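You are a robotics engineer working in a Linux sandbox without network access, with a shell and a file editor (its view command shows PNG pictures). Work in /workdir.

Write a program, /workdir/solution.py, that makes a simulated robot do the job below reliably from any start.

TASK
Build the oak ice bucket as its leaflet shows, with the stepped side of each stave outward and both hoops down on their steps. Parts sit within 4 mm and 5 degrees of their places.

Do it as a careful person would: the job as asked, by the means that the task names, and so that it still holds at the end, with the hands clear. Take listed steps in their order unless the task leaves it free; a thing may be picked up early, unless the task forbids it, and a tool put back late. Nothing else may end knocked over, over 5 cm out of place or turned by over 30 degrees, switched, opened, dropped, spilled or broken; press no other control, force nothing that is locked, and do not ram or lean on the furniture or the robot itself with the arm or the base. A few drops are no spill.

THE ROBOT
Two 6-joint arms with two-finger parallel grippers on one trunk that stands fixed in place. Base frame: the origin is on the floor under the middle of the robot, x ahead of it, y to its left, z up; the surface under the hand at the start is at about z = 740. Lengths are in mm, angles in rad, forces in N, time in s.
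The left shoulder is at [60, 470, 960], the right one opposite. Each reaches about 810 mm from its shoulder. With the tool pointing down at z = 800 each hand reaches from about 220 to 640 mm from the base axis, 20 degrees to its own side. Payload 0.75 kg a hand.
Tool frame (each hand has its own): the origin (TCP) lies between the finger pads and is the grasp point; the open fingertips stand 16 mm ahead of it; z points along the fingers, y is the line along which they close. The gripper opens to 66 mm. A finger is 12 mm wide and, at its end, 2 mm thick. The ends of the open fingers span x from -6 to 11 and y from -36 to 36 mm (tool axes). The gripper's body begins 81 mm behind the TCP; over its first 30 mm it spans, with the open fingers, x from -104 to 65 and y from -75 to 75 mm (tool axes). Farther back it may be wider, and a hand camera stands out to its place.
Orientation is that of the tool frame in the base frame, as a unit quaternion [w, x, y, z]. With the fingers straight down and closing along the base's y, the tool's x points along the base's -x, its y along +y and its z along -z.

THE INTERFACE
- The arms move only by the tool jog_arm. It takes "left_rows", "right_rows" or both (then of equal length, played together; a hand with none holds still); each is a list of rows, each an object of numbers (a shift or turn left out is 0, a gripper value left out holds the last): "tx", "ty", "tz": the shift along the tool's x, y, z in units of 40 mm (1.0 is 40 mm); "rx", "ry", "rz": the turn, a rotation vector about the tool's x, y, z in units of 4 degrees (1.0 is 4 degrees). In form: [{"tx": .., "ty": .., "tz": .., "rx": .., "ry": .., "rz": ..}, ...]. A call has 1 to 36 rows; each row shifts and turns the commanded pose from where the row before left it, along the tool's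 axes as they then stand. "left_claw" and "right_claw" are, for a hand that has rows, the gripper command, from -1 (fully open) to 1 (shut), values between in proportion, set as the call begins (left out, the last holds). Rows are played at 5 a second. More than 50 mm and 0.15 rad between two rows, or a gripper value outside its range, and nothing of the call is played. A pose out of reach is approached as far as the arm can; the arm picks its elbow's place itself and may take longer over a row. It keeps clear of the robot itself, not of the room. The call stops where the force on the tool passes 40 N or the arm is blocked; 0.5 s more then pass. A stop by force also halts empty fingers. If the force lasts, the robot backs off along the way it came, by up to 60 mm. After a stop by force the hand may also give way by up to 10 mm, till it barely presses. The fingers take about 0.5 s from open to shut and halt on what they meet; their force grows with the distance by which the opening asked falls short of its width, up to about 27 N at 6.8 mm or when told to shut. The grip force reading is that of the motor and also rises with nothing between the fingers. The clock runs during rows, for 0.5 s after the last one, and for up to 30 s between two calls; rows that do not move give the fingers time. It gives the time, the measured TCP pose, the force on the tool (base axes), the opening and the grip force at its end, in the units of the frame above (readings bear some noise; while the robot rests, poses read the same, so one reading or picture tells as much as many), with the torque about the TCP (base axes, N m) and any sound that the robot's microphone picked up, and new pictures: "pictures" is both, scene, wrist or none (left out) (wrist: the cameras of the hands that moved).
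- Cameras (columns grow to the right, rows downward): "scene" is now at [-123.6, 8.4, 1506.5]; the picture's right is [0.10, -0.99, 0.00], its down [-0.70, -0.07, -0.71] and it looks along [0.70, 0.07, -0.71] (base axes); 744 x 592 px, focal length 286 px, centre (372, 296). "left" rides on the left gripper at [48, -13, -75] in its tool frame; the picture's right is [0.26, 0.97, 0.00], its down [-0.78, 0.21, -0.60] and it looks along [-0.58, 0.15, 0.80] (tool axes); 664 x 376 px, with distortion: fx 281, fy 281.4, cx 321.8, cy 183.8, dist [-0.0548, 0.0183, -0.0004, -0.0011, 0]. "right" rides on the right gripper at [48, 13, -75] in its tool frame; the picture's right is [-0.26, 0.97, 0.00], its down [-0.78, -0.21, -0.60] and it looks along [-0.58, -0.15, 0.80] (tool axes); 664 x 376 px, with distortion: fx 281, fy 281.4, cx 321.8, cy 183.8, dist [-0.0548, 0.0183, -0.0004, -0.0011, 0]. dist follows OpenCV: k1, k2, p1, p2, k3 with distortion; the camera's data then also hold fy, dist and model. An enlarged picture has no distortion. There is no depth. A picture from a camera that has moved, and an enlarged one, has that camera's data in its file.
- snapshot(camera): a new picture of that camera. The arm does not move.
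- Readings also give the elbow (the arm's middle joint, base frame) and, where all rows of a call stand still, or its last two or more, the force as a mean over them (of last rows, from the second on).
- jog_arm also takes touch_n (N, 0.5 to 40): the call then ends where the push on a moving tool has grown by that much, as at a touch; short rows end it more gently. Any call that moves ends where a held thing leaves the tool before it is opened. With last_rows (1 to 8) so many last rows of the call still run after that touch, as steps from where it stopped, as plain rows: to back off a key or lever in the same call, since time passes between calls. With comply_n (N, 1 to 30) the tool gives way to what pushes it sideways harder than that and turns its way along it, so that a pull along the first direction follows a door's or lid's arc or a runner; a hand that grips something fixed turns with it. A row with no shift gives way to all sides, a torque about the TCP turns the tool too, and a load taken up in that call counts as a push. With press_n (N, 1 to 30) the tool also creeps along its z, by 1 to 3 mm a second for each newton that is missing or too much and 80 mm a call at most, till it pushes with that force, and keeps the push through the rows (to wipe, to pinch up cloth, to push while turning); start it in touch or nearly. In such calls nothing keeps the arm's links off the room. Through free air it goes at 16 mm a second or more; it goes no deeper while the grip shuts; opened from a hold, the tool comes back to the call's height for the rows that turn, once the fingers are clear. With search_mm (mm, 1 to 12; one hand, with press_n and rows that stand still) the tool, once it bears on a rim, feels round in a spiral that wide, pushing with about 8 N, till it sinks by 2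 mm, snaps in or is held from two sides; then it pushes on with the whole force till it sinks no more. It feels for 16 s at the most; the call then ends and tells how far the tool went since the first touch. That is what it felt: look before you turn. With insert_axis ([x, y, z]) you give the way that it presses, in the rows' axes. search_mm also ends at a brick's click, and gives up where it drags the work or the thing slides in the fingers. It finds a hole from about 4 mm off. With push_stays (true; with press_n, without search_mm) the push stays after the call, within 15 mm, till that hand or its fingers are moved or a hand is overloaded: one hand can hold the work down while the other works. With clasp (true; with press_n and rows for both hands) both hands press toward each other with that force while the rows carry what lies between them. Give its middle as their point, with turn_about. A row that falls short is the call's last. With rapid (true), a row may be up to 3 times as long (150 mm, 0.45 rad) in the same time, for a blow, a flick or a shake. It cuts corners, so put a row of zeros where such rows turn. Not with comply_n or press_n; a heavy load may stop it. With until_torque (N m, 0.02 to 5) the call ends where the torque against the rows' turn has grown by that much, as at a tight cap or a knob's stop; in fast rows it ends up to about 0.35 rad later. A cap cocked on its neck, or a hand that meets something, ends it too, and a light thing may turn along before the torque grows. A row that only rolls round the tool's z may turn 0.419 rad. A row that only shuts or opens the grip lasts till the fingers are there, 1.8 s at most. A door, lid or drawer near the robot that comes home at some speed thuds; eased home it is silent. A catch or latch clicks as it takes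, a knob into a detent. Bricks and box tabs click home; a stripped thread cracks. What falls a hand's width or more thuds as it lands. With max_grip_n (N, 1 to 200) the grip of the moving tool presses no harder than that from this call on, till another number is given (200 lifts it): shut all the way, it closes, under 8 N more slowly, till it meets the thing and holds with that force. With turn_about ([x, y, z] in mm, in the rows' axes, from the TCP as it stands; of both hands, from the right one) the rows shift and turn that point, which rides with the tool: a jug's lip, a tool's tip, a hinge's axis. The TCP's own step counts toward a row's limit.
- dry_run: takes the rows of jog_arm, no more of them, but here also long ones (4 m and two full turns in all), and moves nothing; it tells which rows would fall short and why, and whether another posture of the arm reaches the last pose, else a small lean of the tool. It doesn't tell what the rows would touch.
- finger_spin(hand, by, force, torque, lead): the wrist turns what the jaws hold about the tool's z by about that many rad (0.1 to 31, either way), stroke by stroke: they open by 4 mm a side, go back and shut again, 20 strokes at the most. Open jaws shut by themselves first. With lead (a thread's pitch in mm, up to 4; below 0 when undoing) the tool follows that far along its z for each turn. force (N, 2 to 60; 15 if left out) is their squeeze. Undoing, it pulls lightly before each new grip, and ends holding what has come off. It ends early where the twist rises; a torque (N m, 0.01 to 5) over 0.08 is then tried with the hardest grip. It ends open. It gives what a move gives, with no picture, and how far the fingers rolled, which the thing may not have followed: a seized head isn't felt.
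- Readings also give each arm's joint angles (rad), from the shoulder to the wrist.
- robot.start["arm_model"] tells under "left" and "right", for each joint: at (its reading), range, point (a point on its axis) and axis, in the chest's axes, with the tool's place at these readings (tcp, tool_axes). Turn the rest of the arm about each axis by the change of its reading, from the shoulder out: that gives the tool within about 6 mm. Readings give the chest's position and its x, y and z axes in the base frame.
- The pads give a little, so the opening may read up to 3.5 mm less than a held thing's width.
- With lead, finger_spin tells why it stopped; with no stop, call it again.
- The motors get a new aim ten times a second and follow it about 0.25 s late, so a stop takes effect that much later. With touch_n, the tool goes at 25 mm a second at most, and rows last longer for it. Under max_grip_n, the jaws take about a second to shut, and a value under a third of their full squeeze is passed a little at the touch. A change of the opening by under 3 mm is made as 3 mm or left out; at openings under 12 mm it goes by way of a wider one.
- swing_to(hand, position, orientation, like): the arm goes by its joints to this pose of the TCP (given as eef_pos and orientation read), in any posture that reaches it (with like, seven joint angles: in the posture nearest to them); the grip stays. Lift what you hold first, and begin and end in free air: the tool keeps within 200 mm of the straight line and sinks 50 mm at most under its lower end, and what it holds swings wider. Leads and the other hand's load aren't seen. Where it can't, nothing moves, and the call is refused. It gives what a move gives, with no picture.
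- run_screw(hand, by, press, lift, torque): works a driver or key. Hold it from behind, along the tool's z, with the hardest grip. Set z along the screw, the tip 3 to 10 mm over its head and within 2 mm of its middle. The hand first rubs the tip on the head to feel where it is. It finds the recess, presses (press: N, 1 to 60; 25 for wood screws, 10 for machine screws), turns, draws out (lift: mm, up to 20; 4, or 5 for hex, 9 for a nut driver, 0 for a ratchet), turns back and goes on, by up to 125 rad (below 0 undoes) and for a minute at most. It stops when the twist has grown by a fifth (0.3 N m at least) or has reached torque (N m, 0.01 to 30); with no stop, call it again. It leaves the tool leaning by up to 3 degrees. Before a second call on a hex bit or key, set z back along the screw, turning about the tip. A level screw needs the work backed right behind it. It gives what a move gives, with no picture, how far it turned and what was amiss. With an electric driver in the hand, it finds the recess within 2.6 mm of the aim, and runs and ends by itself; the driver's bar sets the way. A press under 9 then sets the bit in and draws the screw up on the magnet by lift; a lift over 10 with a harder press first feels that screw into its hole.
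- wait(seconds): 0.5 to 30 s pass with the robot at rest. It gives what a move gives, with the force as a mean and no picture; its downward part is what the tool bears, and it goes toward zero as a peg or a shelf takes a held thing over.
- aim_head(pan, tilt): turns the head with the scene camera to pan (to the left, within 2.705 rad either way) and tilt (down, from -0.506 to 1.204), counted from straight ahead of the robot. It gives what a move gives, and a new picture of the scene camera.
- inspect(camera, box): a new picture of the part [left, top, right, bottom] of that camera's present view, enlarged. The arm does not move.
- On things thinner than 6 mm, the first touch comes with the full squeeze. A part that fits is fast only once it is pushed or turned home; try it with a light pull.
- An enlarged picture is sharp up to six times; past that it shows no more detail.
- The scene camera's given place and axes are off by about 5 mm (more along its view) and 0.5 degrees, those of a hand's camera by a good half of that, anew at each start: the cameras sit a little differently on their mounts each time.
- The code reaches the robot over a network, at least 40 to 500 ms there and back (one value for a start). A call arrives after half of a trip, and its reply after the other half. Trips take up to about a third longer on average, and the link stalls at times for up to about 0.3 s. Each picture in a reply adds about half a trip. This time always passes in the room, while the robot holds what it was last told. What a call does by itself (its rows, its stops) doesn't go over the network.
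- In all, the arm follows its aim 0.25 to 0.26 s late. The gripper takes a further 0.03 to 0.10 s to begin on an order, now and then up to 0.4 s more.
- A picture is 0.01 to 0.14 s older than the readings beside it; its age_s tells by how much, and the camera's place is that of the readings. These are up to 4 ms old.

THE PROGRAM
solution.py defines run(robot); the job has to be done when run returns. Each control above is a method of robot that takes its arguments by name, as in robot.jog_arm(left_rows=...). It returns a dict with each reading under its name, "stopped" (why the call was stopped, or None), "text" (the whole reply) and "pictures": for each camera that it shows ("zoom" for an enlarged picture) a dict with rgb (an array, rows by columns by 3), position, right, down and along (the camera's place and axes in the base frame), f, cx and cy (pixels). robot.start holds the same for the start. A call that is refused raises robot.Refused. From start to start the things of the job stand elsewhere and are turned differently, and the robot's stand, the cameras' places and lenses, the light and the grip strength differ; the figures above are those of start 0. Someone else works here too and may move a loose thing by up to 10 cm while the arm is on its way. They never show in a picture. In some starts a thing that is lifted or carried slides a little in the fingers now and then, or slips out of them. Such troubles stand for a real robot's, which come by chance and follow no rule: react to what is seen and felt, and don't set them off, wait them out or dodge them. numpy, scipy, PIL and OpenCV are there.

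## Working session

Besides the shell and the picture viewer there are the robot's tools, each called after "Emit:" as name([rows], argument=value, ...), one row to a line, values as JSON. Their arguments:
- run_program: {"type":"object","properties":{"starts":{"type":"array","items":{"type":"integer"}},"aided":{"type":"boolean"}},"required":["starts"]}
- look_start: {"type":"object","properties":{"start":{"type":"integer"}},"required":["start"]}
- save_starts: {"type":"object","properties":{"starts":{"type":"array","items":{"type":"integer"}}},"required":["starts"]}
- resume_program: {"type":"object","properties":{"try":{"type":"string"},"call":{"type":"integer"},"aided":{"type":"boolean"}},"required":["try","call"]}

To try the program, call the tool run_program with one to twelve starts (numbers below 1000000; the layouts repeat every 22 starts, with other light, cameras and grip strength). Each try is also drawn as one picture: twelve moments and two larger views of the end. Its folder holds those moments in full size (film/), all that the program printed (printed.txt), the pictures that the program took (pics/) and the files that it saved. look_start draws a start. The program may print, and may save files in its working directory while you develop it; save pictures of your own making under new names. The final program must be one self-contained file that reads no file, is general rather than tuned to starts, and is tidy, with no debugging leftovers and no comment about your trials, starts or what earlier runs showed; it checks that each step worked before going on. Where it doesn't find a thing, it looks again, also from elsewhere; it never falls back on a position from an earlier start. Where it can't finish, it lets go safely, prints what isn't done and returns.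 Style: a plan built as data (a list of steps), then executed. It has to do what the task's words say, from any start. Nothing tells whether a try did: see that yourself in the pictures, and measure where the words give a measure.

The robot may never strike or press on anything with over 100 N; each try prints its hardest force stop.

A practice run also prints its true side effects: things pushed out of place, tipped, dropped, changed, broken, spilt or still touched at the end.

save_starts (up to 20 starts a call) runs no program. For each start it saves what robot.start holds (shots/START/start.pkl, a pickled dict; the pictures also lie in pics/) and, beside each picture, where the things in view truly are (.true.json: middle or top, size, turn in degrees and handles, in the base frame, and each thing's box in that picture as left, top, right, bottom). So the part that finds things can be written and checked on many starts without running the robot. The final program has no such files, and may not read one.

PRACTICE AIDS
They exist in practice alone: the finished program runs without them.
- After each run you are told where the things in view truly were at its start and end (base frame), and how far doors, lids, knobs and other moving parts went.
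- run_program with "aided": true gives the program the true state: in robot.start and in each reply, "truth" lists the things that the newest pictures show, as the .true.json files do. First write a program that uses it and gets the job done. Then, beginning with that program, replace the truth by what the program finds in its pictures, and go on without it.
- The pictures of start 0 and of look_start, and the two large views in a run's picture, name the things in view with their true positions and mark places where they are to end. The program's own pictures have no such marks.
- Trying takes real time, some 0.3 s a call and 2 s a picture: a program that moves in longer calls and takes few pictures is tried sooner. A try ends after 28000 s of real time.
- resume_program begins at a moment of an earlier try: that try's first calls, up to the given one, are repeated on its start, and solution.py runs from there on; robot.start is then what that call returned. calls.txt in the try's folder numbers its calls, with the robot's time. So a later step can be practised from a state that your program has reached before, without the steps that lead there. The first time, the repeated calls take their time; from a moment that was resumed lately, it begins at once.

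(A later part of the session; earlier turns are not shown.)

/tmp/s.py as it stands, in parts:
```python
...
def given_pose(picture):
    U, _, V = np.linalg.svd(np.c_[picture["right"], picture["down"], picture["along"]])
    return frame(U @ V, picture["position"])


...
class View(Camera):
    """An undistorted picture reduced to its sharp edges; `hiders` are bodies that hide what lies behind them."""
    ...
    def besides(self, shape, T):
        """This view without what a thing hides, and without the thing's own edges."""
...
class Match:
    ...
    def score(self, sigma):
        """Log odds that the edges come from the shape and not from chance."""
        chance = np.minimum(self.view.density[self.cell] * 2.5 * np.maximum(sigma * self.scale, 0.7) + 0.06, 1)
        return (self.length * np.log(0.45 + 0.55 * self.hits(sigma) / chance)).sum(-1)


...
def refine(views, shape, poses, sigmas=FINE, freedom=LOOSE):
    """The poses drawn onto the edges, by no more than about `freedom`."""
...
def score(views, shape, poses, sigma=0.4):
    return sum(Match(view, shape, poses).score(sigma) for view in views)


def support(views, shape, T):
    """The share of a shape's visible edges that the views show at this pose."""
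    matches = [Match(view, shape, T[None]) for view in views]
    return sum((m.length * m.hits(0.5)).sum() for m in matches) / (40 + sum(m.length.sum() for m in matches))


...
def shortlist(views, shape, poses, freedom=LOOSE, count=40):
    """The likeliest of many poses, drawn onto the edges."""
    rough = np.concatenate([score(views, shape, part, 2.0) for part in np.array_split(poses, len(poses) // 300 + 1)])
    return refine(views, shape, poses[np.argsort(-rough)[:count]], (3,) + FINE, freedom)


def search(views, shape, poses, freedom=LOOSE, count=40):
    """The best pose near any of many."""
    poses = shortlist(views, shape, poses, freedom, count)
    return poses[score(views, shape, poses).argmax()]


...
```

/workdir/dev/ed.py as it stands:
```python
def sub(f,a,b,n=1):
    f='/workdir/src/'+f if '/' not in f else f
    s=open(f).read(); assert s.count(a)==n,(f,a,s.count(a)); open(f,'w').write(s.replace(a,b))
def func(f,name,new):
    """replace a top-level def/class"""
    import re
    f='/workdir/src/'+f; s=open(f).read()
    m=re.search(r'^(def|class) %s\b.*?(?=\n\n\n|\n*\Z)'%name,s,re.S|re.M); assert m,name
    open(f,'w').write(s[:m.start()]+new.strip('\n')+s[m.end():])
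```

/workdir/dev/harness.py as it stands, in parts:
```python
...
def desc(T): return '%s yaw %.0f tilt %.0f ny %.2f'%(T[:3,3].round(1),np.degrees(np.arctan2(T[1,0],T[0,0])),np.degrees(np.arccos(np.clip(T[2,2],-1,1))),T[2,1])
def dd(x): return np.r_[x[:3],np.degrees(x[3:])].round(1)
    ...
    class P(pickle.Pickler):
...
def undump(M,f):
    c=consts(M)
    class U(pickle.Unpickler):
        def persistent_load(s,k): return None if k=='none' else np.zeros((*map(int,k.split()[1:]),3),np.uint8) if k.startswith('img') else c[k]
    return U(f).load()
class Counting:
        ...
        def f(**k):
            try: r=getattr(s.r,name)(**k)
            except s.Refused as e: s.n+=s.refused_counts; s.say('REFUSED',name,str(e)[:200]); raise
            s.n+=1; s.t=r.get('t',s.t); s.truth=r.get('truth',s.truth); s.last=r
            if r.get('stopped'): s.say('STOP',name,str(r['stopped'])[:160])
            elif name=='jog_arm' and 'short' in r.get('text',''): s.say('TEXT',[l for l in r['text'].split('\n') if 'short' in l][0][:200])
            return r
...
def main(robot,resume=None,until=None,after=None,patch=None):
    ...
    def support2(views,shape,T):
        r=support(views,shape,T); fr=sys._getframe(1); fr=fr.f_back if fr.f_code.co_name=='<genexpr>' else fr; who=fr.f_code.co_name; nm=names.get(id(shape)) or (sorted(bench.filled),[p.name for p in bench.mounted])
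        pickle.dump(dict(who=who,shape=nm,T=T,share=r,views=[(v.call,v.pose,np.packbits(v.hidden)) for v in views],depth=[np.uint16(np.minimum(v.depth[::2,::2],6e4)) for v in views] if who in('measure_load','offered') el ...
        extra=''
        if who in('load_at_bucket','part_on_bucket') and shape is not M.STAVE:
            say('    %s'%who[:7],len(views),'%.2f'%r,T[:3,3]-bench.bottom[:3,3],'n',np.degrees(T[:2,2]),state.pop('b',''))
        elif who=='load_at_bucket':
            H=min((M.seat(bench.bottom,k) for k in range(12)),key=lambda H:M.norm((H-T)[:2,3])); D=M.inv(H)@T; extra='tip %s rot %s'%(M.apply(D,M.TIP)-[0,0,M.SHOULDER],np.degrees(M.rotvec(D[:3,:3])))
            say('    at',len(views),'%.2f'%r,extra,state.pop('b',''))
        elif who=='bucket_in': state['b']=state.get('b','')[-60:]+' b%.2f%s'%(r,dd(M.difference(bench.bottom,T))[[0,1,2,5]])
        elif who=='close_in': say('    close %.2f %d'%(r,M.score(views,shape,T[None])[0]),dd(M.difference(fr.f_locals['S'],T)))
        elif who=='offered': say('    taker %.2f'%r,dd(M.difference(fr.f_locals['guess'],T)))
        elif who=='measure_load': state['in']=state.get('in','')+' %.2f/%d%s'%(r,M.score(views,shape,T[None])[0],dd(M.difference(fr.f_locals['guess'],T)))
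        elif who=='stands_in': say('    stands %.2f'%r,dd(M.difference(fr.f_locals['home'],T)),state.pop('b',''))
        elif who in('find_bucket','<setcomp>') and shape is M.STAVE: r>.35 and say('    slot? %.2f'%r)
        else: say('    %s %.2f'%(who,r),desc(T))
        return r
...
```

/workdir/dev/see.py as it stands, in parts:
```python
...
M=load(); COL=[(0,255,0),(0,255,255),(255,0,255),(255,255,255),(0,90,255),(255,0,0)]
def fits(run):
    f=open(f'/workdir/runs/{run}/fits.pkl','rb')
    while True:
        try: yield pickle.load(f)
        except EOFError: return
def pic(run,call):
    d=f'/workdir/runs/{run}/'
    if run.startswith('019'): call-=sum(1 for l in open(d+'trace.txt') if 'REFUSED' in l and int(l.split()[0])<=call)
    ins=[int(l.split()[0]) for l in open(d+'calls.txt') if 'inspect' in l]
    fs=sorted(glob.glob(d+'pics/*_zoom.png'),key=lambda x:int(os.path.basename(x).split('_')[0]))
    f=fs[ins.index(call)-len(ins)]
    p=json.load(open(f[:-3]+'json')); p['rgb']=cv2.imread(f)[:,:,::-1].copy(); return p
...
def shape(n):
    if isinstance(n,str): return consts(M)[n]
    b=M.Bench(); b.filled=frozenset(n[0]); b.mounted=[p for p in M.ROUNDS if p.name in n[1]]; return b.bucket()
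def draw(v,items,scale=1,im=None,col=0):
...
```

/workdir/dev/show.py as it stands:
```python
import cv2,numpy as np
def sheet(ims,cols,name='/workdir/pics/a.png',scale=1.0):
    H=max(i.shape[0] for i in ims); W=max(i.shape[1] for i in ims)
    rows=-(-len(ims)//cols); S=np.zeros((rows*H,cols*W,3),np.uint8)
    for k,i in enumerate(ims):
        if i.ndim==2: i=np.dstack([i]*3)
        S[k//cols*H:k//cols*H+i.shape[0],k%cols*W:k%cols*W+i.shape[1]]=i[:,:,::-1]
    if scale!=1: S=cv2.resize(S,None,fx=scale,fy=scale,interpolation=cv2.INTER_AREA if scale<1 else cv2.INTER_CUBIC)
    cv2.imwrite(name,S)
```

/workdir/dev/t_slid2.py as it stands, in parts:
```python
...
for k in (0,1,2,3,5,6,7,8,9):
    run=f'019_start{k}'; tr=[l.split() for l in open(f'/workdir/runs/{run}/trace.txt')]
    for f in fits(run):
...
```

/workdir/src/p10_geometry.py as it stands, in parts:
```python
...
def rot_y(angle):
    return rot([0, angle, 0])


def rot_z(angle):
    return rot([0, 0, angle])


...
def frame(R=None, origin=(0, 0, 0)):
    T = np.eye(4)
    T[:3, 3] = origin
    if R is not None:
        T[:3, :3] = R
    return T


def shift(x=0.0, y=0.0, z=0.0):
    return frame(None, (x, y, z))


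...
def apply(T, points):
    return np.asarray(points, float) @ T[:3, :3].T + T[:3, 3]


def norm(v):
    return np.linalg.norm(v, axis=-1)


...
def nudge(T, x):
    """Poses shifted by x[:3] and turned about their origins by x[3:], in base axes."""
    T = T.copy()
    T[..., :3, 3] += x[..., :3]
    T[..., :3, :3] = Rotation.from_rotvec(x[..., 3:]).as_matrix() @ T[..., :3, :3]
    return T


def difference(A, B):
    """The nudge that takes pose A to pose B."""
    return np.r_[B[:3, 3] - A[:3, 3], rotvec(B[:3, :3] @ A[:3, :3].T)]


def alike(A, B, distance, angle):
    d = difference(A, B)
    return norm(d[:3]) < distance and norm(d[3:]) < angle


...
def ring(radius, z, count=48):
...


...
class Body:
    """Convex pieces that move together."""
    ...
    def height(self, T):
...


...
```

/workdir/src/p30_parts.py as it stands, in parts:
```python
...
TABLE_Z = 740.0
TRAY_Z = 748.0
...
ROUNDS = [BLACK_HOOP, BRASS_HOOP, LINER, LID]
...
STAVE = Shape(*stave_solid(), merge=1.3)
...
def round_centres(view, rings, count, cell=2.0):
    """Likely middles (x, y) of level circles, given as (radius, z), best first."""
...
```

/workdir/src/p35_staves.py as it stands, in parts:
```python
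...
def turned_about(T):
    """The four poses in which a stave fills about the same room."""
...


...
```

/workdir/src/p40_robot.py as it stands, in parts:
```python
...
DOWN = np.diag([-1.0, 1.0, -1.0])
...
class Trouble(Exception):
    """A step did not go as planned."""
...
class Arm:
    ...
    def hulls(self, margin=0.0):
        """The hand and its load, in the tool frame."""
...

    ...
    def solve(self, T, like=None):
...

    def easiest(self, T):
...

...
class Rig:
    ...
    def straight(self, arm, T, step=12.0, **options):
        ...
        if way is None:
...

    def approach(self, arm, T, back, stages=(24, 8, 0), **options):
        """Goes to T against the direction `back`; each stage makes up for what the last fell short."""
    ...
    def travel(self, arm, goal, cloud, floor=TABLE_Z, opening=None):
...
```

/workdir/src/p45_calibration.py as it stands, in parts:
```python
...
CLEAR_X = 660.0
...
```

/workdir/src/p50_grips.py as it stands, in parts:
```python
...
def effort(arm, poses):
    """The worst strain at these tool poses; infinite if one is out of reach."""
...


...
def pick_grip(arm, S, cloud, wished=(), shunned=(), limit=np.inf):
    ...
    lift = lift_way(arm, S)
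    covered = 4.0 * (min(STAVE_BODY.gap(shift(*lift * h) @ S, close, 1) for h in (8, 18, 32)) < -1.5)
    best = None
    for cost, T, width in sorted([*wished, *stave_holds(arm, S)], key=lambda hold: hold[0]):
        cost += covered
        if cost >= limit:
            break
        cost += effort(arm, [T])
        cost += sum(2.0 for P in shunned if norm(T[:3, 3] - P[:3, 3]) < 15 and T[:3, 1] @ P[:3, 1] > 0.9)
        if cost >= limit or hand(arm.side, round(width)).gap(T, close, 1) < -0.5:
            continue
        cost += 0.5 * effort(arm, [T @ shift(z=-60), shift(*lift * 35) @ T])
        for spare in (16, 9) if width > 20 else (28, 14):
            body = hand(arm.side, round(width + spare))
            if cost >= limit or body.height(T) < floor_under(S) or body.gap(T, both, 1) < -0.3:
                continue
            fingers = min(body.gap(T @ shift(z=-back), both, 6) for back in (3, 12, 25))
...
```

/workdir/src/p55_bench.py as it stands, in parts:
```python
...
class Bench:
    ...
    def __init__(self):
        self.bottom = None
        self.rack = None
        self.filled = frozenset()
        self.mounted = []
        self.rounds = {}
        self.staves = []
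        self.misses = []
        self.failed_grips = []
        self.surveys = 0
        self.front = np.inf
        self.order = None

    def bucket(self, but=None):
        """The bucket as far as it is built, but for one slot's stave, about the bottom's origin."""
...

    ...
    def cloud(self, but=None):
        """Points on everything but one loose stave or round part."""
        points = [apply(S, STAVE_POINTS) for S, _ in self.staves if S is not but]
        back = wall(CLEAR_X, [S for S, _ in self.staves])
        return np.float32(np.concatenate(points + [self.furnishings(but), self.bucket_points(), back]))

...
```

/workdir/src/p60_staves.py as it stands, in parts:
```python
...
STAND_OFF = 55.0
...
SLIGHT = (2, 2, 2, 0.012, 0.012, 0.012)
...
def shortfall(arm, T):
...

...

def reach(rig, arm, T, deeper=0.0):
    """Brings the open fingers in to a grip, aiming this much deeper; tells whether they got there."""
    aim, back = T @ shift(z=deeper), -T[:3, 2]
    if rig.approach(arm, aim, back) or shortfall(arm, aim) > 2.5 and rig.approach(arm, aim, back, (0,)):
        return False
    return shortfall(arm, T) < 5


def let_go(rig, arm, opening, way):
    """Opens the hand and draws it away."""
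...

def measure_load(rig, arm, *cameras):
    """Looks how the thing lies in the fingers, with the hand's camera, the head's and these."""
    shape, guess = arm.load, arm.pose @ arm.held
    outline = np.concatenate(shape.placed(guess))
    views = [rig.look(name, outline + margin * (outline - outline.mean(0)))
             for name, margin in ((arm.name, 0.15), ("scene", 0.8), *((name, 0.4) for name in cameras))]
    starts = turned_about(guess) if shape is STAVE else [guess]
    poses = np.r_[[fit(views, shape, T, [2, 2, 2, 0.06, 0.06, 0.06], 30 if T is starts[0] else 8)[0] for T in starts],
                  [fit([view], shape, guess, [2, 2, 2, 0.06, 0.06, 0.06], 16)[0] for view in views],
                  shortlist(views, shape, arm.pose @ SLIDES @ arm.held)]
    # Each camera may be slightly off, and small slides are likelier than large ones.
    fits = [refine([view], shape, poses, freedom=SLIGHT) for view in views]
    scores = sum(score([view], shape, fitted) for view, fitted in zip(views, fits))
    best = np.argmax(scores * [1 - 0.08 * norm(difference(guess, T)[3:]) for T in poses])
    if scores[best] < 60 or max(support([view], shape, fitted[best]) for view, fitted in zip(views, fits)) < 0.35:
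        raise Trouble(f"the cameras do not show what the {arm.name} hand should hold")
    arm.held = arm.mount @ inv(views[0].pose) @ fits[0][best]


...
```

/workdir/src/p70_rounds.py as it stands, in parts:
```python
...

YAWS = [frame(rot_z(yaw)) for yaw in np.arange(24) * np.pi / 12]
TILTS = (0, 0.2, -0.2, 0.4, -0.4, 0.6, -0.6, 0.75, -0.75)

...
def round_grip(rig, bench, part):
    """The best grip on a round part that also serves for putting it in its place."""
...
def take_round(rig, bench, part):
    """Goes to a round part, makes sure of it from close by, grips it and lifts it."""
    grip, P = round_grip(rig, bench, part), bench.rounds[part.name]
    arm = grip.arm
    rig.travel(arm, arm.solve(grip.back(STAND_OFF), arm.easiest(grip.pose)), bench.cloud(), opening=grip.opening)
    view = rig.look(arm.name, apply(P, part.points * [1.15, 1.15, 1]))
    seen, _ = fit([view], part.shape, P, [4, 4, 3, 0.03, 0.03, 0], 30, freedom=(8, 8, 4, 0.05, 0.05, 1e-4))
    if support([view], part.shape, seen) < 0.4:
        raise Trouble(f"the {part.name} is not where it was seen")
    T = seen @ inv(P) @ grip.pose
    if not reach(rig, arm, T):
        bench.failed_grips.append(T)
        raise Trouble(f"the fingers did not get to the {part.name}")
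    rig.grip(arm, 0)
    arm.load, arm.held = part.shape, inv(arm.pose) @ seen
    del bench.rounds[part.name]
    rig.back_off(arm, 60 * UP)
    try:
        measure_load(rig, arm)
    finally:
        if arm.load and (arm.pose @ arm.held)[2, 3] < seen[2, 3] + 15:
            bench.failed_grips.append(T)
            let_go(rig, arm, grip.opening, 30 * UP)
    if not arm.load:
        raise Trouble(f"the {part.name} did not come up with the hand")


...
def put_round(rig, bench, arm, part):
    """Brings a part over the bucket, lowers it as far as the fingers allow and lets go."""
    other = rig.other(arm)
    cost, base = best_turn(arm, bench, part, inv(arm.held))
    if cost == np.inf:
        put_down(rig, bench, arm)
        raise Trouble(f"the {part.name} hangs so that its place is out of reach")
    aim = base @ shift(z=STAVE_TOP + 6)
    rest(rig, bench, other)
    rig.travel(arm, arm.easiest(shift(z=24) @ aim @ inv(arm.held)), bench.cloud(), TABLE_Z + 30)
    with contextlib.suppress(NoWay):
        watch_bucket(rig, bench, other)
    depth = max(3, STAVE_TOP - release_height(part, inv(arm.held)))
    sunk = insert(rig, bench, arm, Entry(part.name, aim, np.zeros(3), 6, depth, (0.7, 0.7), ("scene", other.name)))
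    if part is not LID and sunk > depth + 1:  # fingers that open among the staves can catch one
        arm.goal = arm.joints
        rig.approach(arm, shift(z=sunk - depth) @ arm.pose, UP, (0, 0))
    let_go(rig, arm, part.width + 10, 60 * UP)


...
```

```bash
cd /workdir/dev; python - <<'E'
from ed import *
sub('/workdir/dev/harness.py',"T=T,share=r,views=","T=T,guess=fr.f_locals.get('guess'),share=r,views=")
sub('p60_staves.py',"""    fits = [refine([view], shape, poses, freedom=SLIGHT) for view in views]
""","""    fits = [refine(views[:1], shape, poses, freedom=SLIGHT)]
    fits += [refine([view], shape, poses, (4, 3) + FINE, (6, 6, 6, 0.015, 0.015, 0.015)) for view in views[1:]]
""")
E
cat > t_load.py <<'E'
from see import *
import re
globals().update({k:v for k,v in vars(M).items() if not k.startswith('__') and k not in('load','view','shape','pic','fits')})
def mk(run,f):
    c,pose,h=f['views'][0]; v=M.View(pic(run,c),pose); v.depth=np.float32(f['depth'][0]).repeat(2,0).repeat(2,1)[:v.depth.shape[0],:v.depth.shape[1]]; v.depth[v.depth>5e4]=np.inf
    v.edge_depth=v.depth[v.pixel[:,1]//2,v.pixel[:,0]//2]; return v
for run in sys.argv[1:]:
    F={f['views'][0][0]:f for f in fits(run) if f['who']=='measure_load'}
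    for l in open(f'/workdir/runs/{run}/trace.txt'):
        if 'inhand' not in l: continue
        c=int(l.split()[0]); ds=re.findall(r'\[([^\]]*)\]',l)[-3:]; n=3 if c-2 in F else 2
        fs=[F.get(k) for k in range(c-n+1,c+1)]
        if None in fs or len(ds)<n: continue
        d=np.array(ds[-n].split(),float); d[3:]=np.radians(d[3:]); guess=nudge(fs[0]['T'],-d)
        views=[mk(run,f) for f in fs]; sh=shape(fs[0]['shape'])
        mount=M.frame(np.array([[0.26,0.97,0],[-0.78,0.21,-0.6],[-0.58,0.15,0.8]]).T)
        starts = turned_about(guess) if sh is STAVE else [guess]
        poses = np.r_[[fit(views, sh, T, [2, 2, 2, 0.06, 0.06, 0.06], 30 if T is starts[0] else 8)[0] for T in starts],
                  [fit([v], sh, guess, [2, 2, 2, 0.06, 0.06, 0.06], 16)[0] for v in views],[f['T'] for f in fs]]
        out=[]
        for mode in (0,1):
            ff=[refine([v],sh,poses,freedom=SLIGHT) if not(mode and i) else refine([v],sh,poses,(4,3)+FINE,(6,6,6,.015,.015,.015)) for i,v in enumerate(views)]
            each=np.array([score([v],sh,p) for v,p in zip(views,ff)]); sc=each.sum(0)
            b=np.argmax(sc*[1-0.08*norm(difference(guess,T)[3:]) for T in poses]); out.append((ff[0][b],each[:,b].round(),dd(difference(guess,ff[0][b]))))
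        if not alike(out[0][0],out[1][0],1.5,0.03): print(run,c,fs[0]['shape'],*[x for o in out for x in o[1:]],flush=True)
E
(python t_load.py 022_start18 022_start19 022_start14 > /tmp/l1.txt 2>&1 &  python t_load.py 022_start17 022_start8 022_start1 > /tmp/l2.txt 2>&1; wait); cat /tmp/l1.txt /tmp/l2.txt
```

```text
022_start18 122 STAVE [ 30. 392.] [-0.1  0.9 -0.9 -0.9  1.  -0. ] [ 31. 391.] [ 0.2 -0.3  0.1 -0.8  0.5 -0.6]
022_start18 992 BLACK_HOOP.shape [-51. 514.] [ 5.9 -8.8 -6.2  0.3 -0.3  2.1] [ 81. 488.] [-0.6 -0.2 -0.8  0.2 -0.4 -0.9]
022_start19 296 STAVE [ 45. 293.] [ 4.9 -1.8 -1.  -1.3 -0.2 -0.1] [104. 301.] [ 1.2 -1.2 -0.7 -0.5  0.1 -0.1]
022_start19 428 STAVE [114. 360.] [-0.9 -0.6  2.4  0.1 -0.5  0.1] [108. 358.] [-0.5 -1.   3.8  0.3 -0.7 -0.6]
022_start19 472 STAVE [247. 307.] [-0.  -2.2  0.4 -3.5  1.4 -1. ] [274. 337.] [-0.2 -2.2 -0.5 -3.3 -0.5 -1.2]
022_start19 628 STAVE [116. 371.] [ 0.1 -1.   2.9  0.5 -0.2 -0.4] [125. 367.] [-0.1 -0.5  1.2  0.3 -0.3 -0.1]
022_start19 939 STAVE [ 82. 540.] [ 0.9 -1.5  2.9 -1.1  0.2  0.2] [120. 533.] [ 0.1 -0.4  1.  -0.8  0.8  0.1]
022_start14 235 STAVE [121. -21.] [ 1.2 -0.4 -1.2  2.4  1.8 -1.7] [135.  -1.] [-0.9 -0.4  0.   0.4  0.2 -0.1]
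022_start14 296 STAVE [117.  20.] [-3.7 -2.   1.7  1.1  0.4 -1.2] [137.  27.] [ 0.6 -0.3 -0.2  0.8  0.8 -0.5]
022_start14 1088 LINER.shape [ 63. 553.] [ 2.2  1.3 -0.3 -0.4 -1.  -1.8] [ 89. 546.] [ 0.5 -0.8 -1.3 -1.4 -0.6 -2.9]
022_start8 1014 LINER.shape [390. 462.] [-1.9  0.6 -1.2  0.5  0.2  3.8] [367. 560.] [-1.9  0.5 -1.3  0.6  0.2 -5.2]
022_start1 533 STAVE [ 42. 433.] [-4.5 -0.3 -0.8  0.9 -0.3 -0.3] [145. 432.] [-0.6  0.2 -1.2  0.1 -0.3 -0.3]
```

```bash
cd /workdir/runs; grep -H 'has slipped out' 019*/trace.txt 020*/trace.txt 021*/trace.txt 022*/trace.txt | cut -c1-150; echo; grep -H 'has slid' 019*/trace.txt 021*/trace.txt 022*/trace.txt | cut -c1-150; grep -h -A3 'take_round lid' 021*/trace.txt 022*/trace.txt | grep round_grip; cat 022_start1/printed.txt | tail -5; ls 022_start1
```

```text
019_start1/trace.txt: 317   584 PRINT stave 4: what the left hand held has slipped out
019_start3/trace.txt: 498   786 PRINT stave 7: what the left hand held has slipped out
019_start3/trace.txt: 570   900 PRINT stave 8: what the left hand held has slipped out
019_start3/trace.txt: 589   935 PRINT stave 8: what the left hand held has slipped out
022_start1/trace.txt:1122  1962 PRINT lid: what the right hand held has slipped out 
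022_start14/trace.txt: 521   995 PRINT stave 8: what the left hand held has slipped out 
022_start14/trace.txt:1130  2071 PRINT lid: what the right hand held has slipped out 

019_start0/trace.txt: 311   556 PRINT stave 4: the stave has slid in the fingers
019_start1/trace.txt: 730  1287 PRINT stave 8: what the hand holds has slid in the fingers
019_start2/trace.txt: 710  1246 PRINT stave 9: what the hand holds has slid in the fingers
019_start2/trace.txt:1422  2425 PRINT brass hoop: what the hand holds has slid in the fingers
019_start2/trace.txt:1435  2447 PRINT brass hoop: what the hand holds has slid in the fingers
019_start6/trace.txt:1351  2069 PRINT stave 12: what the hand holds has slid in the fingers
019_start6/trace.txt:1365  2094 PRINT stave 12: the stave has slid in the fingers
019_start7/trace.txt: 453   668 PRINT stave 7: the stave has slid in the fingers
019_start8/trace.txt: 879  1416 PRINT stave 11: the stave has slid in the fingers
021_start19/trace.txt:1258  1933 PRINT black hoop: the black hoop has slid in the fingers 
022_start18/trace.txt: 999  1570 PRINT black hoop: the black hoop has slid in the fingers 
022_start18/trace.txt:1013  1589 PRINT black hoop: the black hoop has slid in the fingers 
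1063  1857 < round_grip Grip(0.5 right w26/52 z[ 3 -3 -9]) cpu0.2
 959  1647 < round_grip Grip(0.8 left w26/52 z[ 2 -3 -9]) cpu0.1
 924  1464 < round_grip Grip(0.3 right w26/52 z[ -2   0 -10]) cpu0.2
1174  2081 < round_grip Grip(0.5 right w26/52 z[-4  0 -9]) cpu0.2
1134  2068 < round_grip Grip(0.1 right w26/52 z[ -2   0 -10]) cpu0.2
1082  1591 < round_grip Grip(0.5 right w26/52 z[-4  0 -9]) cpu0.1
1159  1753 < round_grip Grip(0.0 right w26/52 z[  0   0 -10]) cpu0.2
1438  2158 < round_grip Grip(0.5 left w26/52 z[ 2 -3 -9]) cpu0.6
1406  2664 < round_grip Grip(0.0 right w26/52 z[  0   0 -10]) cpu0.2
1111  1938 < round_grip Grip(0.5 right w26/52 z[ 3 -2 -9]) cpu0.1
1139  1991 < round_grip Grip(0.5 right w26/52 z[ 3 -3 -9]) cpu0.1
 994  1705 < round_grip Grip(0.8 left w26/52 z[ 2 -3 -9]) cpu0.1
1122  2055 < round_grip Grip(0.1 right w26/52 z[ -2   0 -10]) cpu0.3
1147  2098 < round_grip Grip(0.1 right w26/52 z[ -2   0 -10]) cpu0.3
1264  1933 < round_grip Grip(0.3 right w26/52 z[ -2   0 -10]) cpu0.4
1211  1757 < round_grip Grip(0.5 left w26/52 z[ 2 -3 -9]) cpu0.2
1123  1926 < round_grip Grip(0.6 left w26/52 z[ 2 -3 -9]) cpu0.1
1091  1705 < round_grip Grip(0.2 right w26/52 z[ -2   0 -10]) cpu0.2
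1053  1614 < round_grip Grip(0.1 right w26/52 z[ -2   0 -10]) cpu0.1
filled 12 mounted 4 t 2078 calls 1197 cpu 267 rss 246
calls.txt
ck
film
film.png
fits.pkl
main.py
pics
printed.txt
solution.py
trace.txt
```

```bash
cd /workdir/runs; f(){ echo "== $1"; awk -v a=$2 -v b=$3 '$1>=a && $1<=b' $1/trace.txt | grep -v 'find_bucket\|bottom\|ckpt' | cut -c1-160; }; f 019_start1 305 317; f 019_start3 488 498; f 019_start3 562 570;  f 019_start3 583 589; grep -l 'left the tool' */trace.txt */printed.txt 2>/dev/null; grep -h 'left the tool' */trace.txt | cut -c1-120
```

```text
== 019_start1
 305   560     shut left 33.0
 308   564     inhand 0.63 [-0.6  0.1 -0.5  0.2  0.3 -0. ]
 308   564     inhand 0.63 [-0.6  0.1 -0.6 -0.   0.3 -0. ]
 308   564   held left w33.0 G [  0.1 -12.5  -2.5] z [ 0. 10. -0.] y [10. -0.  0.]
 308   564 > hand_over left ([-0.8 -0.5 52.2] yaw 0 tilt 171 ny -0.00)
 313   576     taker 0.76 [-2.7  0.6 -1.8 -0.3 -0.6  0.2]
 316   582     reach right [ 0.3 -1.3 -0.9  0.2 -0.1 -0.1]
 317   584 STOP jog_arm stopped in row 3 (left hand): the held thing left the tool; the commanded pose is now the measured one
 317   584 PRINT stave 4: what the left hand held has slipped out
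 317   584 > recover 
== 019_start3
 490   768 survey rack [462.9 216.2 740. ] yaw -0  927(278,197,749) 642(423,310,759) 525(337,326,753) 493(343,216,759) 173(490,541,770) 137(215,407,774)
 490   768 < choose_stave ([343.3 215.8 758.8] yaw -151 tilt 83 ny -0.96, Grip(0.6 left w35/51 z[  2   1 -10])) cpu0.9
 490   768 > take_stave [343.3 215.8 758.8] yaw -151 tilt 83 ny -0.96 Grip(0.6 left w35/51 z[  2   1 -10])
 493   778     close 0.65 [-0.4 -0.2  2.2  1.5 -2.8  0.4]
 496   783     reach left [ 2.3 -0.1 -0.2 -0.   0.4  0.5]
 497   784     shut left 32.9
 498   786 STOP jog_arm stopped in row 4 (left hand): the held thing left the tool; the commanded pose is now the measured one
 498   786 PRINT stave 7: what the left hand held has slipped out
 498   786 > recover 
== 019_start3
 562   884 survey rack [461.8 216.2 740. ] yaw -1  684(423,309,760) 570(345,217,757) 542(337,325,754) 502(463,370,748) 315(505,306,758) 165(210,370,776) 160(195
 562   884 < choose_stave ([337.5 325.4 753.6] yaw -38 tilt 93 ny -0.96, Grip(0.6 left w35/51 z[ 1 -4 -9])) cpu1.2
 562   884 > take_stave [337.5 325.4 753.6] yaw -38 tilt 93 ny -0.96 Grip(0.6 left w35/51 z[ 1 -4 -9])
 565   892     close 0.62 [-0.4 -0.1  0.1 -1.8 -2.  -0.1]
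 568   897     reach left [ 0.1  0.3 -0.6 -0.2  0.2  0. ]
 569   899     shut left 31.5
 570   900 STOP jog_arm stopped in row 4 (left hand): the held thing left the tool; the commanded pose is now the measured one
 570   900 PRINT stave 8: what the left hand held has slipped out
 570   900 > recover 
== 019_start3
 584   926     close 0.72 [ 0.3 -0.7  1.1 -0.3 -4.7 -0.2]
 587   931     reach left [ 0.9 -1.2 -0.4  0.   0.   0.1]
 588   933     shut left 31.6
 589   935 STOP jog_arm stopped in row 4 (left hand): the held thing left the tool; the commanded pose is now the measured one
 589   935 PRINT stave 8: what the left hand held has slipped out
 589   935 > recover 
019_start1/trace.txt
019_start3/trace.txt
022_start1/trace.txt
022_start14/trace.txt
 317   584 STOP jog_arm stopped in row 3 (left hand): the held thing left the tool; the commanded pose is now the measur
 498   786 STOP jog_arm stopped in row 4 (left hand): the held thing left the tool; the commanded pose is now the measur
 570   900 STOP jog_arm stopped in row 4 (left hand): the held thing left the tool; the commanded pose is now the measur
 589   935 STOP jog_arm stopped in row 4 (left hand): the held thing left the tool; the commanded pose is now the measur
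1122  1962 STOP jog_arm stopped in row 8 (right hand): the held thing left the tool; the commanded pose is now the measu
 521   995 STOP jog_arm stopped in row 7 (left hand): the held thing left the tool; the commanded pose is now the measur
1130  2071 STOP jog_arm stopped in row 9 (right hand): the held thing left the tool; the commanded pose is now the measu
```

```bash
cd /workdir/runs; python - <<'E'
import glob,re,numpy as np
rows=[]
for f in glob.glob('02[12]*/trace.txt'):
    L=[l for l in open(f)]
    for i,l in enumerate(L):
        if ' reach ' in l and '[' in l and 'PRINT' not in l and 'TEXT' not in l and '=====' not in l and ' reach ' not in L[i-1]:
            d=np.array(re.search(r'\[(.*)\]',l).group(1).split(),float)
            if np.linalg.norm(d[:3])>4.5:
                rows.append((np.linalg.norm(d[:3]),f[:12],l.strip()[:60],L[i+1].strip()[10:70],L[i+2].strip()[10:60]))
for r in sorted(rows): print('%.1f'%r[0],*r[1:],sep=' | ')
E
f(){ echo "== $1"; awk -v a=$2 -v b=$3 '$1>=a && $1<=b' $1/trace.txt | grep -v 'find_bucket\|bottom\|ckpt' | cut -c1-160; }; f 022_start19 1066 1100; f 022_start19 1130 1160; f 022_start11 530 545; f 022_start8 280 292; grep -m3 bottom 022_start19/trace.txt
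```

```text
4.5 | 021_start16/ | 1165  1762     reach right [ 2.9 -2.1  2.8  0.4  0.8  0. ] |      reach right [ 1.1 -1.9  2.8  0.3  0.3  0.3] |      shut right 24.9
4.6 | 021_start16/ | 77   138     reach right [ 0.9  1.6 -4.2 -0.3  0.4  0.1] |    find_bucket 0.71 [591.4 -89.4 766.3] yaw -4 tilt 0 ny 0.0 | ottom [591.4 -89.4 766.3] yaw -4 tilt 0 ny 0.00
4.6 | 021_start10/ | 110   236     reach left [-1.1 -1.5 -4.2  0.4  0.4 -0.2] |     reach left [-0.7  0.2  3.9 -0.2 -0.1 -0. ] |     shut left 7.8
4.7 | 021_start13/ | 851  1556     reach right [-4.4 -1.1 -1.1  0.6 -0.3  0.3] |     reach right [-5.2 -0.9  0.7  0.2 -0.4 -0. ] | PRINT stave 11: the fingers did not get hold of a 
4.7 | 021_start19/ | 628   972     reach left [ 0.2 -4.5 -1.4  0.6  0.2 -0.6] |     reach left [ 0.2 -4.4  1.2  0.6  0.2 -0.5] |     shut left 44.0
4.8 | 021_start12/ | 257   448     reach right [ 3.5  1.  -3.1 -0.2 -0.3 -0.8] |     reach right [ 2.9  0.1 -1.9 -0.1 -0.1 -0.5] |     shut right 14.0
5.0 | 021_start10/ | 366   692     reach right [-0.4  0.8 -4.9  0.2 -0.4  0.1] |     reach right [-0.4 -1.2  3.1  0.1  0.1  0.1] |     shut right 7.8
5.1 | 021_start19/ | 648  1013     reach left [ 1.7 -3.9 -2.8  1.   0.3  0.7] |     reach left [ 2.  -3.7 -1.3  0.8  0.3  0. ] |     shut left 35.5
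5.1 | 022_start19/ | 1138  1668     reach right [-3.1 -0.1  4.1 -0.2  0.2 -0.4] |      reach right [-3.1 -0.1  4.1 -0.2  0.2 -0.6] |  PRINT steel liner: the fingers did not get to the
5.1 | 022_start1/t | 710  1277     reach left [-0.7  4.6  2.2 -0.8  0.3 -0.5] |     reach left [-1.2  2.1  2.6 -0.3 -0.  -0.1] |     shut left 7.8
5.2 | 022_start11/ | 293   534     reach right [-2.   1.8 -4.4  0.3 -0.8 -0.5] |     reach right [-1.1 -0.2 -0.  -0.  -0.2 -0.2] |     shut right 7.8
5.2 | 022_start19/ | 1152  1692     reach right [-3.   3.8  1.9 -0.6 -0.  -0.5] |      reach right [-1.6 -0.4  1.9  0.1 -0.  -0.4] |      shut right 4.4
5.2 | 021_start12/ | 362   612     reach left [-1.7  0.4 -4.9  0.1 -0.5 -0.1] |     reach left [-2.3 -0.4 -2.9  0.4 -0.7 -0.1] |     shut left 32.7
5.2 | 022_start11/ | 538   947     reach right [ 2.8 -4.1  1.7 -0.1  0.8  0.4] |     reach right [ 0.6 -3.8  3.3  0.2  0.3  0.1] | PRINT stave 9: the other hand did not get hold of 
5.2 | 022_start18/ | 487   789     reach left [ 0.3  1.2 -5.1 -0.  -0.  -0.7] |     reach left [ 0.2  2.4 -3.5 -0.9 -0.3 -0.7] |     shut left 34.2
5.3 | 021_start10/ | 895  1623     reach right [ 2.6  3.5 -3.  -0.7  0.6 -0. ] |     reach right [ 2.8  1.8 -1.7 -0.3  0.5 -0.1] |     shut right 2.1
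5.3 | 021_start13/ | 150   322     reach right [ 0.3  2.3 -4.8 -0.1 -0.5 -0.3] |     reach right [ 1.   1.9 -3.1 -0.3 -0.3 -0.1] |     shut right 7.8
5.4 | 022_start19/ | 1075  1583     reach right [-0.4 -1.   5.3  0.1  0.9 -0. ] |      reach right [-1.6 -0.2  5.7  0.2  0.5 -0.1] |  PRINT brass hoop: the fingers did not get to the 
5.6 | 021_start13/ | 363   680     reach right [ 0.6 -2.   5.2 -0.   0.3  0.3] |     reach right [ 1.2 -0.7  3.9 -0.1  0.5  0. ] |     shut right 7.8
5.6 | 021_start4/t | 577  1133     reach left [-5.4 -1.5  0.1  0.1 -0.1  0.6] |     reach left [-4.7 -0.3  0.1 -0.1 -0.   0.6] |     shut left 7.8
5.8 | 021_start16/ | 177   310     reach left [-0.8 -1.3 -5.6  0.5  0.  -0.1] |     reach left [-0.3 -1.1 -0.2  0.5  0.1 -0. ] |     shut left 7.8
6.4 | 021_start4/t | 126   278     reach left [ 1.8  0.9  6.1 -0.4 -0.3  0.1] |     reach left [ 1.8  0.9  7.9 -0.4 -0.3  0.1] | PRINT stave 1: the fingers did not get hold of a s
6.5 | 022_start2/t | 84   178     reach left [-0.  -0.2 -6.5  0.1 -0.  -0. ] |    find_bucket 0.01 [443.4 120.  765.9] yaw -7 tilt 0 ny 0.0 |    find_bucket 0.77 [393.  146.4 765.9] yaw 142 ti
6.7 | 022_start6/t | 936  1498     reach right [ 2.   4.6  4.4 -1.3  0.1  0.3] |     reach right [ 1.8  0.9  4.4 -0.3  0.   0.2] |     shut right 2.3
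6.7 | 021_start19/ | 1361  2066     reach right [-5.2  1.9  3.8 -0.2  0.3 -0.5] |      reach right [-5.1  2.6  5.7 -0.4  0.4 -0.6] |  PRINT steel liner: the fingers did not get to the
8.6 | 021_start19/ | 609   941     reach left [-0.1  5.7 -6.4 -0.9 -0.3  0. ] |     reach left [ 0.3  6.  -4.7 -1.1 -0.4  0.4] | PRINT stave 8: the fingers did not get hold of a s
9.2 | 021_start19/ | 550   847     reach left [-1.4 -7.1 -5.7  1.3  0.   0.2] |     reach left [-1.2 -7.3 -3.4  1.3  0.2 -0.1] | PRINT stave 8: the fingers did not get hold of a s
14.4 | 021_start19/ | 514   786     reach left [-0.9 11.7 -8.4 -2.4 -0.4 -0.2] |     reach left [-0.7 10.9 -6.1 -2.  -0.4 -0. ] | PRINT stave 8: the fingers did not get hold of a s
15.0 | 021_start19/ | 569   878     reach left [  1.    7.8 -12.8  -1.3  -0.3   0. | STOP jog_arm stopped in row 2 (left hand): the force on the  | PRINT stave 8: the fingers did not get hold of a s
15.0 | 022_start14/ | 537  1030     reach left [  1.   -0.6 -15.    0.4   1.4  -0. |     reach left [  1.2  -1.  -12.4   0.6   1.8   0.3] | PRINT stave 8: the fingers did not get hold of a s
18.7 | 022_start14/ | 556  1067     reach left [ -0.3   0.7 -18.7  -0.7  -2.   -0. | STOP jog_arm stopped in row 3 (left hand): the force on the  | PRINT stave 8: the fingers did not get hold of a s
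19.1 | 021_start10/ | 795  1457     reach left [ 13.5 -10.7  -8.3   1.2   1.4   1. |     reach left [ 13.5 -10.7  -6.5   1.2   1.4   1.2] | PRINT stave 12: the fingers did not get hold of a 
== 022_start19
1069  1573 > take_round brass hoop
1069  1573 < round_grip Grip(1.1 right w3/29 z[-4 -4 -8]) cpu0.2
1072  1578     take_round 0.69 [ 369.6 -246.3  747.6] yaw 1 tilt 0 ny -0.00
1075  1583     reach right [-0.4 -1.   5.3  0.1  0.9 -0. ]
1076  1584     reach right [-1.6 -0.2  5.7  0.2  0.5 -0.1]
1076  1584 PRINT brass hoop: the fingers did not get to the brass hoop 
1076  1584 > recover 0
1082  1592 > mount brass hoop
1083  1592 > take_round brass hoop
1083  1592 < round_grip Grip(1.1 right w3/29 z[ 0 -6 -8]) cpu0.2
1086  1598     take_round 0.72 [ 369.5 -246.   747.5] yaw 1 tilt 0 ny 0.00
1089  1603     reach right [-0.8  0.4 -0.   0.1  0.2 -0. ]
1089  1603     reach right [-0.8  0.4 -0.   0.1  0.2 -0. ]
1090  1605     shut right 3.0
1093  1607   inhand  0.63/249[-0.1 -2.4 -0.1 -0.3  1.3  2.4] 0.72/177[ 0.9 -2.3  0.4 -0.3  0.9  2.4]
1093  1607   held right w3.0 G [-67.5  11.   21.1] z [-0.  -5.6 -8.3] y [-10.    0.3  -0.2]
1093  1607 > put_round right brass hoop
1100  1619     load_at 3 0.65 [  2.   -0.5 160.7] n [-1.2 -1.2]  b0.57[-0.6 -1.3  0.4 -0.3] b0.67[-0.1  0.1  0.3  0.3] b0.57[-0.4  0.4  0.5 -0. ]
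== 022_start19
1131  1656 ===== steel liner cpu 269
1131  1656 > mount steel liner
1132  1656 > take_round steel liner
1132  1656 < round_grip Grip(1.7 right w3/29 z[ 2 -7 -7]) cpu0.1
1135  1664     take_round 0.80 [ 532.5 -243.2  748.9] yaw 2 tilt 1 ny -0.01
1138  1668     reach right [-3.1 -0.1  4.1 -0.2  0.2 -0.4]
1139  1670     reach right [-3.1 -0.1  4.1 -0.2  0.2 -0.6]
1139  1670 PRINT steel liner: the fingers did not get to the steel liner 
1139  1670 > recover 0
1145  1679 > mount steel liner
1146  1679 > take_round steel liner
1146  1679 < round_grip Grip(1.7 right w3/29 z[ 5 -5 -7]) cpu0.2
1149  1687     take_round 0.81 [ 532.  -242.9  748.8] yaw 2 tilt 0 ny -0.00
1152  1692     reach right [-3.   3.8  1.9 -0.6 -0.  -0.5]
1153  1693     reach right [-1.6 -0.4  1.9  0.1 -0.  -0.4]
1154  1695     shut right 4.4
1157  1697   inhand  0.85/297[  0.8  -3.   -0.9  -0.2  -0.1 -10.1] 0.60/179[  1.   -2.7  -0.5  -0.5  -0.  -10.3]
1157  1697   held right w4.4 G [-32.4 -40.9 105.3] z [ 5.6 -3.9 -7.3] y [-5.7 -8.2  0. ]
1157  1697 > put_round right steel liner
== 022_start11
 530   928   inhand  0.79/267[ 0.2 -0.8  1.5 -0.3 -0.6  0.2] 0.65/288[ 0.6 -0.6  2.2 -0.3 -0.2  0.3]
 530   928   held left w31.8 G [-0.1 -8.1 39.9] z [ 0.1 10.   0.4] y [10.  -0.1 -0. ]
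 530   928 > hand_over left ([  2.    2.5 -47. ] yaw 180 tilt 0 ny -0.00, [ -2.    2.5 -47. ] yaw 0 tilt 0 ny 0.00, [ -2.9   2.5 -46.7] yaw 180 tilt 34 ny 0.00 
 535   942     taker 0.76 [ 2.2 -2.7 -1.2 -0.2  2.2 -0.2]
 538   947     reach right [ 2.8 -4.1  1.7 -0.1  0.8  0.4]
 539   948     reach right [ 0.6 -3.8  3.3  0.2  0.3  0.1]
 541   952 PRINT stave 9: the other hand did not get hold of the stave 
 541   952 > recover 1
== 022_start8
 284   471     taker 0.77 [-0.5 -0.4 -0.2  0.6  0.7  1.7]
 287   476     reach right [-3.   1.7 -1.4 -0.5 -0.3 -0. ]
 288   477     reach right [-1.7 -5.1  0.5 -0.2 -0.   1. ]
 290   481 PRINT stave 4: the other hand did not get hold of the stave 
 290   481 > recover 1
  59   120 bottom [432.5 115.1 765.6] yaw -9 tilt 0 ny -0.00
  75   146 ===== bringing the bottom within reach cpu 23
  76   146 bottom [432.6 115.2 765.6] yaw -9 tilt 0 ny -0.00
```

```bash
cd /workdir/dev; python - <<'E'
from ed import *
func('p60_staves.py','reach','''
def reach(rig, arm, T, deeper=0.0):
    """Brings the open fingers in to a grip, aiming this much deeper; tells whether they got there."""
    aim, back = T @ shift(z=deeper), -T[:3, 2]
    stopped = rig.approach(arm, aim, back)
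    if not stopped and 2.5 < shortfall(arm, aim) < 9:
        stopped = rig.approach(arm, aim, back, (0,))
    return not stopped and shortfall(arm, T) < 5
''')
sub('p50_grips.py',"norm(T[:3, 3] - P[:3, 3]) < 15 and T[:3, 1] @ P[:3, 1] > 0.9)","norm(T[:3, 3] - P[:3, 3]) < 25 and abs(T[:3, 1] @ P[:3, 1]) > 0.9)")
func('p45_calibration.py','wall','''
def wall(x, things=()):
    """Keeps the hands from the leaflet, which leans back behind the work and behind these things' points."""
    y, z = np.mgrid[-400:400:20, 0:400:20].reshape(2, -1)
    for points in things:
        x = np.maximum(x, points[:, 0].max() + 25 - np.maximum(0, np.abs(y - points[:, 1].mean()) - 90))
    return np.float32(np.c_[x + 0.2 * z, y, TABLE_Z + z])
''')
sub('p55_bench.py',"""        self.staves = []
        self.misses""","""        self.homes = {}
        self.staves = []
        self.vacated = []
        self.misses""")
sub('p55_bench.py',"""        back = wall(CLEAR_X, [S for S, _ in self.staves])
""","""        back = wall(CLEAR_X, self.vacated + [apply(S, STAVE_BODY.vertices) for S, _ in self.staves])
""")
sub('p60_staves.py',"""    arm.goal = arm.joints
    rig.straight(arm, shift(*grip.lift * 22)""","""    bench.vacated.append(apply(S, STAVE_BODY.vertices))
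    arm.goal = arm.joints
    rig.straight(arm, shift(*grip.lift * 22)""")
sub('p70_rounds.py',"""    grip, P = round_grip(rig, bench, part), bench.rounds[part.name]
    arm = grip.arm
""","""    P = bench.rounds[part.name]
    bench.homes.setdefault(part, P)
    bench.vacated.append(apply(P, part.points))
    grip = round_grip(rig, bench, part)
    arm = grip.arm
""")
func('p65_bottom.py','put_down','''
def resting_poses(bench, arm, body):
    """Tool poses that lay the load on the table, on the rack or where it waited, as (cost, pose)."""
    spots = itertools.product(np.arange(bench.front, 600, 35), np.arange(bench.bottom[1, 3], bench.rack[1, 3] + 90, 35))
    for spot, turn, tilt in itertools.product(spots, YAWS[::3], (0, 0.4, -0.4, 0.75)):
        on_rack = np.abs(apply(inv(bench.rack), (*spot, 0))[:2]).max() < 60
        T = turn @ frame(rot_y(tilt) @ DOWN)
        T[:3, 3] = *spot - (T @ arm.held)[:2, 3], TABLE_Z + 24 * on_rack + 2 - body.height(T)
        yield ((T @ arm.held)[2, 3] - TABLE_Z - 24 * on_rack) / 6 + on_rack, T
    for part, home in bench.homes.items():
        if part.shape is arm.load:
            yield from ((-10, shift(z=2) @ home @ turn @ inv(arm.held)) for turn in YAWS)


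def put_down(rig, bench, arm, spared=()):
    """Lays what the hand holds on a free spot, away from the spared points."""
    cloud = np.float32(np.r_[bench.cloud(), np.reshape(spared, (-1, 3))])
    body, best, least = Body(arm.hulls()), None, np.inf
    options = [(cost + effort(arm, [T, shift(z=60) @ T]), T) for cost, T in resting_poses(bench, arm, body)]
    for cost, T in sorted(options, key=lambda option: option[0]):
        if cost >= least:
            break
        room = body.gap(shift(z=3) @ T, cloud[cloud[:, 2] > body.height(T) - 1], 25)
        if room > 3 and cost + (25 - room) / 2 < least:
            best, least = T, cost + (25 - room) / 2
    if best is None:
        raise Trouble(f"there is no room to lay down what the {arm.name} hand holds")
    rig.travel(arm, arm.solve(shift(z=60) @ best, arm.easiest(best)), cloud)
    rig.approach(arm, best, UP, (20, 0))
    if arm.load is STAVE:
        bench.staves.append((arm.pose @ arm.held, 300))
    bench.rounds.update({part.name: arm.pose @ arm.held for part in ROUNDS if part.shape is arm.load})
    let_go(rig, arm, arm.width + 16, -arm.pose[:3, 2] * STAND_OFF)
''')
sub('p70_rounds.py',"YAWS = [frame(rot_z(yaw)) for yaw in np.arange(24) * np.pi / 12]\n","")
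sub('p65_bottom.py',"in reach\n\ndef resting","in reach\n\nYAWS = [frame(rot_z(yaw)) for yaw in np.arange(24) * np.pi / 12]\n\n\ndef resting")
open('/workdir/src/p30_parts.py','a').write('''

def find_leaning(view, part):
    """The pose of a round part that has fallen and lies aslant on or in something, or None."""
    outer, poses = max(radius for radius, _ in part.circles), []
    for lean in (0.05, 0.17, 0.29, 0.41):
        z = TRAY_Z + outer * np.sin(lean)
        centres = round_centres(view, [(radius, z + height) for radius, height in part.circles], 8)
        poses += [frame(rot(way), (x + dx, y + dy, z)) for way in ring(lean, 0, 12)[1:] for x, y in centres
                  for dx, dy in itertools.product((-9, -3, 3, 9), repeat=2)]
    poses = [T for T in shortlist([view], part.shape, np.array(poses), count=120)
             if TABLE_Z - 6 < apply(T, part.points)[:, 2].min() < TRAY_Z + 22 and support([view], part.shape, T) > 0.45]
    return max(poses, key=lambda T: score([view], part.shape, T[None])[0], default=None)
''')
E
tail -25 ../src/p30_parts.py; cat > t_lean.py <<'E'
from see import *
run='022_start18'; rig,bench,_=undump(M,open(f'/workdir/runs/{run}/ck/1030.pkl','rb'))
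ims=[]
for c in (1027,1028,1029,1030):
    p=pic(run,c); v=M.View(p,M.given_pose(p)@rig.head_error).besides(bench.bucket(),bench.bottom); it=[]
    for part in M.ROUNDS:
        t=time.time(); T=M.find_leaning(v,part); print(c,part.name,None if T is None else (desc(T),M.support([v],part.shape,T),M.score([v],part.shape,T[None])),time.time()-t)
        if T is not None: it.append((part.shape,T))
    ims.append(draw(v,it))
sheet(ims,2)
E
python t_lean.py
```

```text
    """Pose and score of each of these round parts that the view shows standing on the tray or the table."""
    fits = []
    for part, z in itertools.product(parts, (TRAY_Z, TABLE_Z)):
        centres = round_centres(view, [(radius, z + height) for radius, height in part.circles], 6)
        poses = np.array([shift(x + dx, y + dy, z) for x, y in centres for dx in (-3, 0, 3) for dy in (-3, 0, 3)])
        poses = refine([view], part.shape, poses, freedom=LEVEL)
        fits += [(points, part, T) for points, T in zip(score([view], part.shape, poses), poses)]
    found = {}
    for points, part, T in sorted(fits, key=lambda entry: -entry[0]):
        if points > 150 and part.name not in found and all(norm((T - P)[:2, 3]) > 90 for P, _ in found.values()):
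            found[part.name] = T, points
    return found


def find_leaning(view, part):
    """The pose of a round part that has fallen and lies aslant on or in something, or None."""
    outer, poses = max(radius for radius, _ in part.circles), []
    for lean in (0.05, 0.17, 0.29, 0.41):
        z = TRAY_Z + outer * np.sin(lean)
        centres = round_centres(view, [(radius, z + height) for radius, height in part.circles], 8)
        poses += [frame(rot(way), (x + dx, y + dy, z)) for way in ring(lean, 0, 12)[1:] for x, y in centres
                  for dx, dy in itertools.product((-9, -3, 3, 9), repeat=2)]
    poses = [T for T in shortlist([view], part.shape, np.array(poses), count=120)
             if TABLE_Z - 6 < apply(T, part.points)[:, 2].min() < TRAY_Z + 22 and support([view], part.shape, T) > 0.45]
    return max(poses, key=lambda T: score([view], part.shape, T[None])[0], default=None)
1027 black hoop ('[ 461.1 -387.6  750.2] yaw -2 tilt 3 ny -0.02', np.float32(0.613171), array([116.7], dtype=float32)) 0.6016783714294434
1027 brass hoop ('[ 458.2 -381.8  757.1] yaw 2 tilt 4 ny -0.02', np.float32(0.64162093), array([110.3], dtype=float32)) 0.5646896362304688
1027 steel liner ('[ 618.9 -389.   754.8] yaw 1 tilt 1 ny -0.01', np.float32(0.568219), array([103.2], dtype=float32)) 0.8141238689422607
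1027 lid ('[ 455.2 -219.5  749.3] yaw 0 tilt 0 ny 0.00', np.float32(0.70755905), array([608.4], dtype=float32)) 0.4223504066467285
1028 black hoop ('[ 464.  -388.2  744.9] yaw 0 tilt 2 ny 0.02', np.float32(0.48547718), array([393.3], dtype=float32)) 0.661522626876831
1028 brass hoop ('[ 461.1 -383.5  749.9] yaw 4 tilt 1 ny 0.01', np.float32(0.5476616), array([519.1], dtype=float32)) 0.6202762126922607
1028 steel liner ('[ 623.5 -390.6  749.5] yaw -3 tilt 0 ny 0.00', np.float32(0.74676496), array([832.7], dtype=float32)) 0.8968005180358887
1028 lid ('[ 454.6 -219.4  749.9] yaw 0 tilt 0 ny 0.00', np.float32(0.7369521), array([673.], dtype=float32)) 0.5282444953918457
1029 black hoop ('[ 459.1 -386.3  754. ] yaw -0 tilt 4 ny -0.04', np.float32(0.5536498), array([145.2], dtype=float32)) 0.5882534980773926
1029 brass hoop ('[ 459.4 -383.2  753.9] yaw -0 tilt 3 ny -0.04', np.float32(0.55160034), array([142.5], dtype=float32)) 0.5844919681549072
1029 steel liner ('[ 615.1 -387.   762.5] yaw -3 tilt 7 ny -0.04', np.float32(0.688921), array([226.3], dtype=float32)) 0.8473947048187256
1029 lid ('[ 456.7 -220.1  747.6] yaw 0 tilt 0 ny 0.00', np.float32(0.7156011), array([685.8], dtype=float32)) 0.4702572822570801
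1030 black hoop None 0.6475574970245361
1030 brass hoop None 0.6388266086578369
1030 steel liner None 0.9144384860992432
1030 lid ('[ 453.7 -219.1  750.8] yaw 0 tilt 1 ny 0.01', np.float32(0.7436027), array([675.6], dtype=float32)) 0.5521965026855469
```

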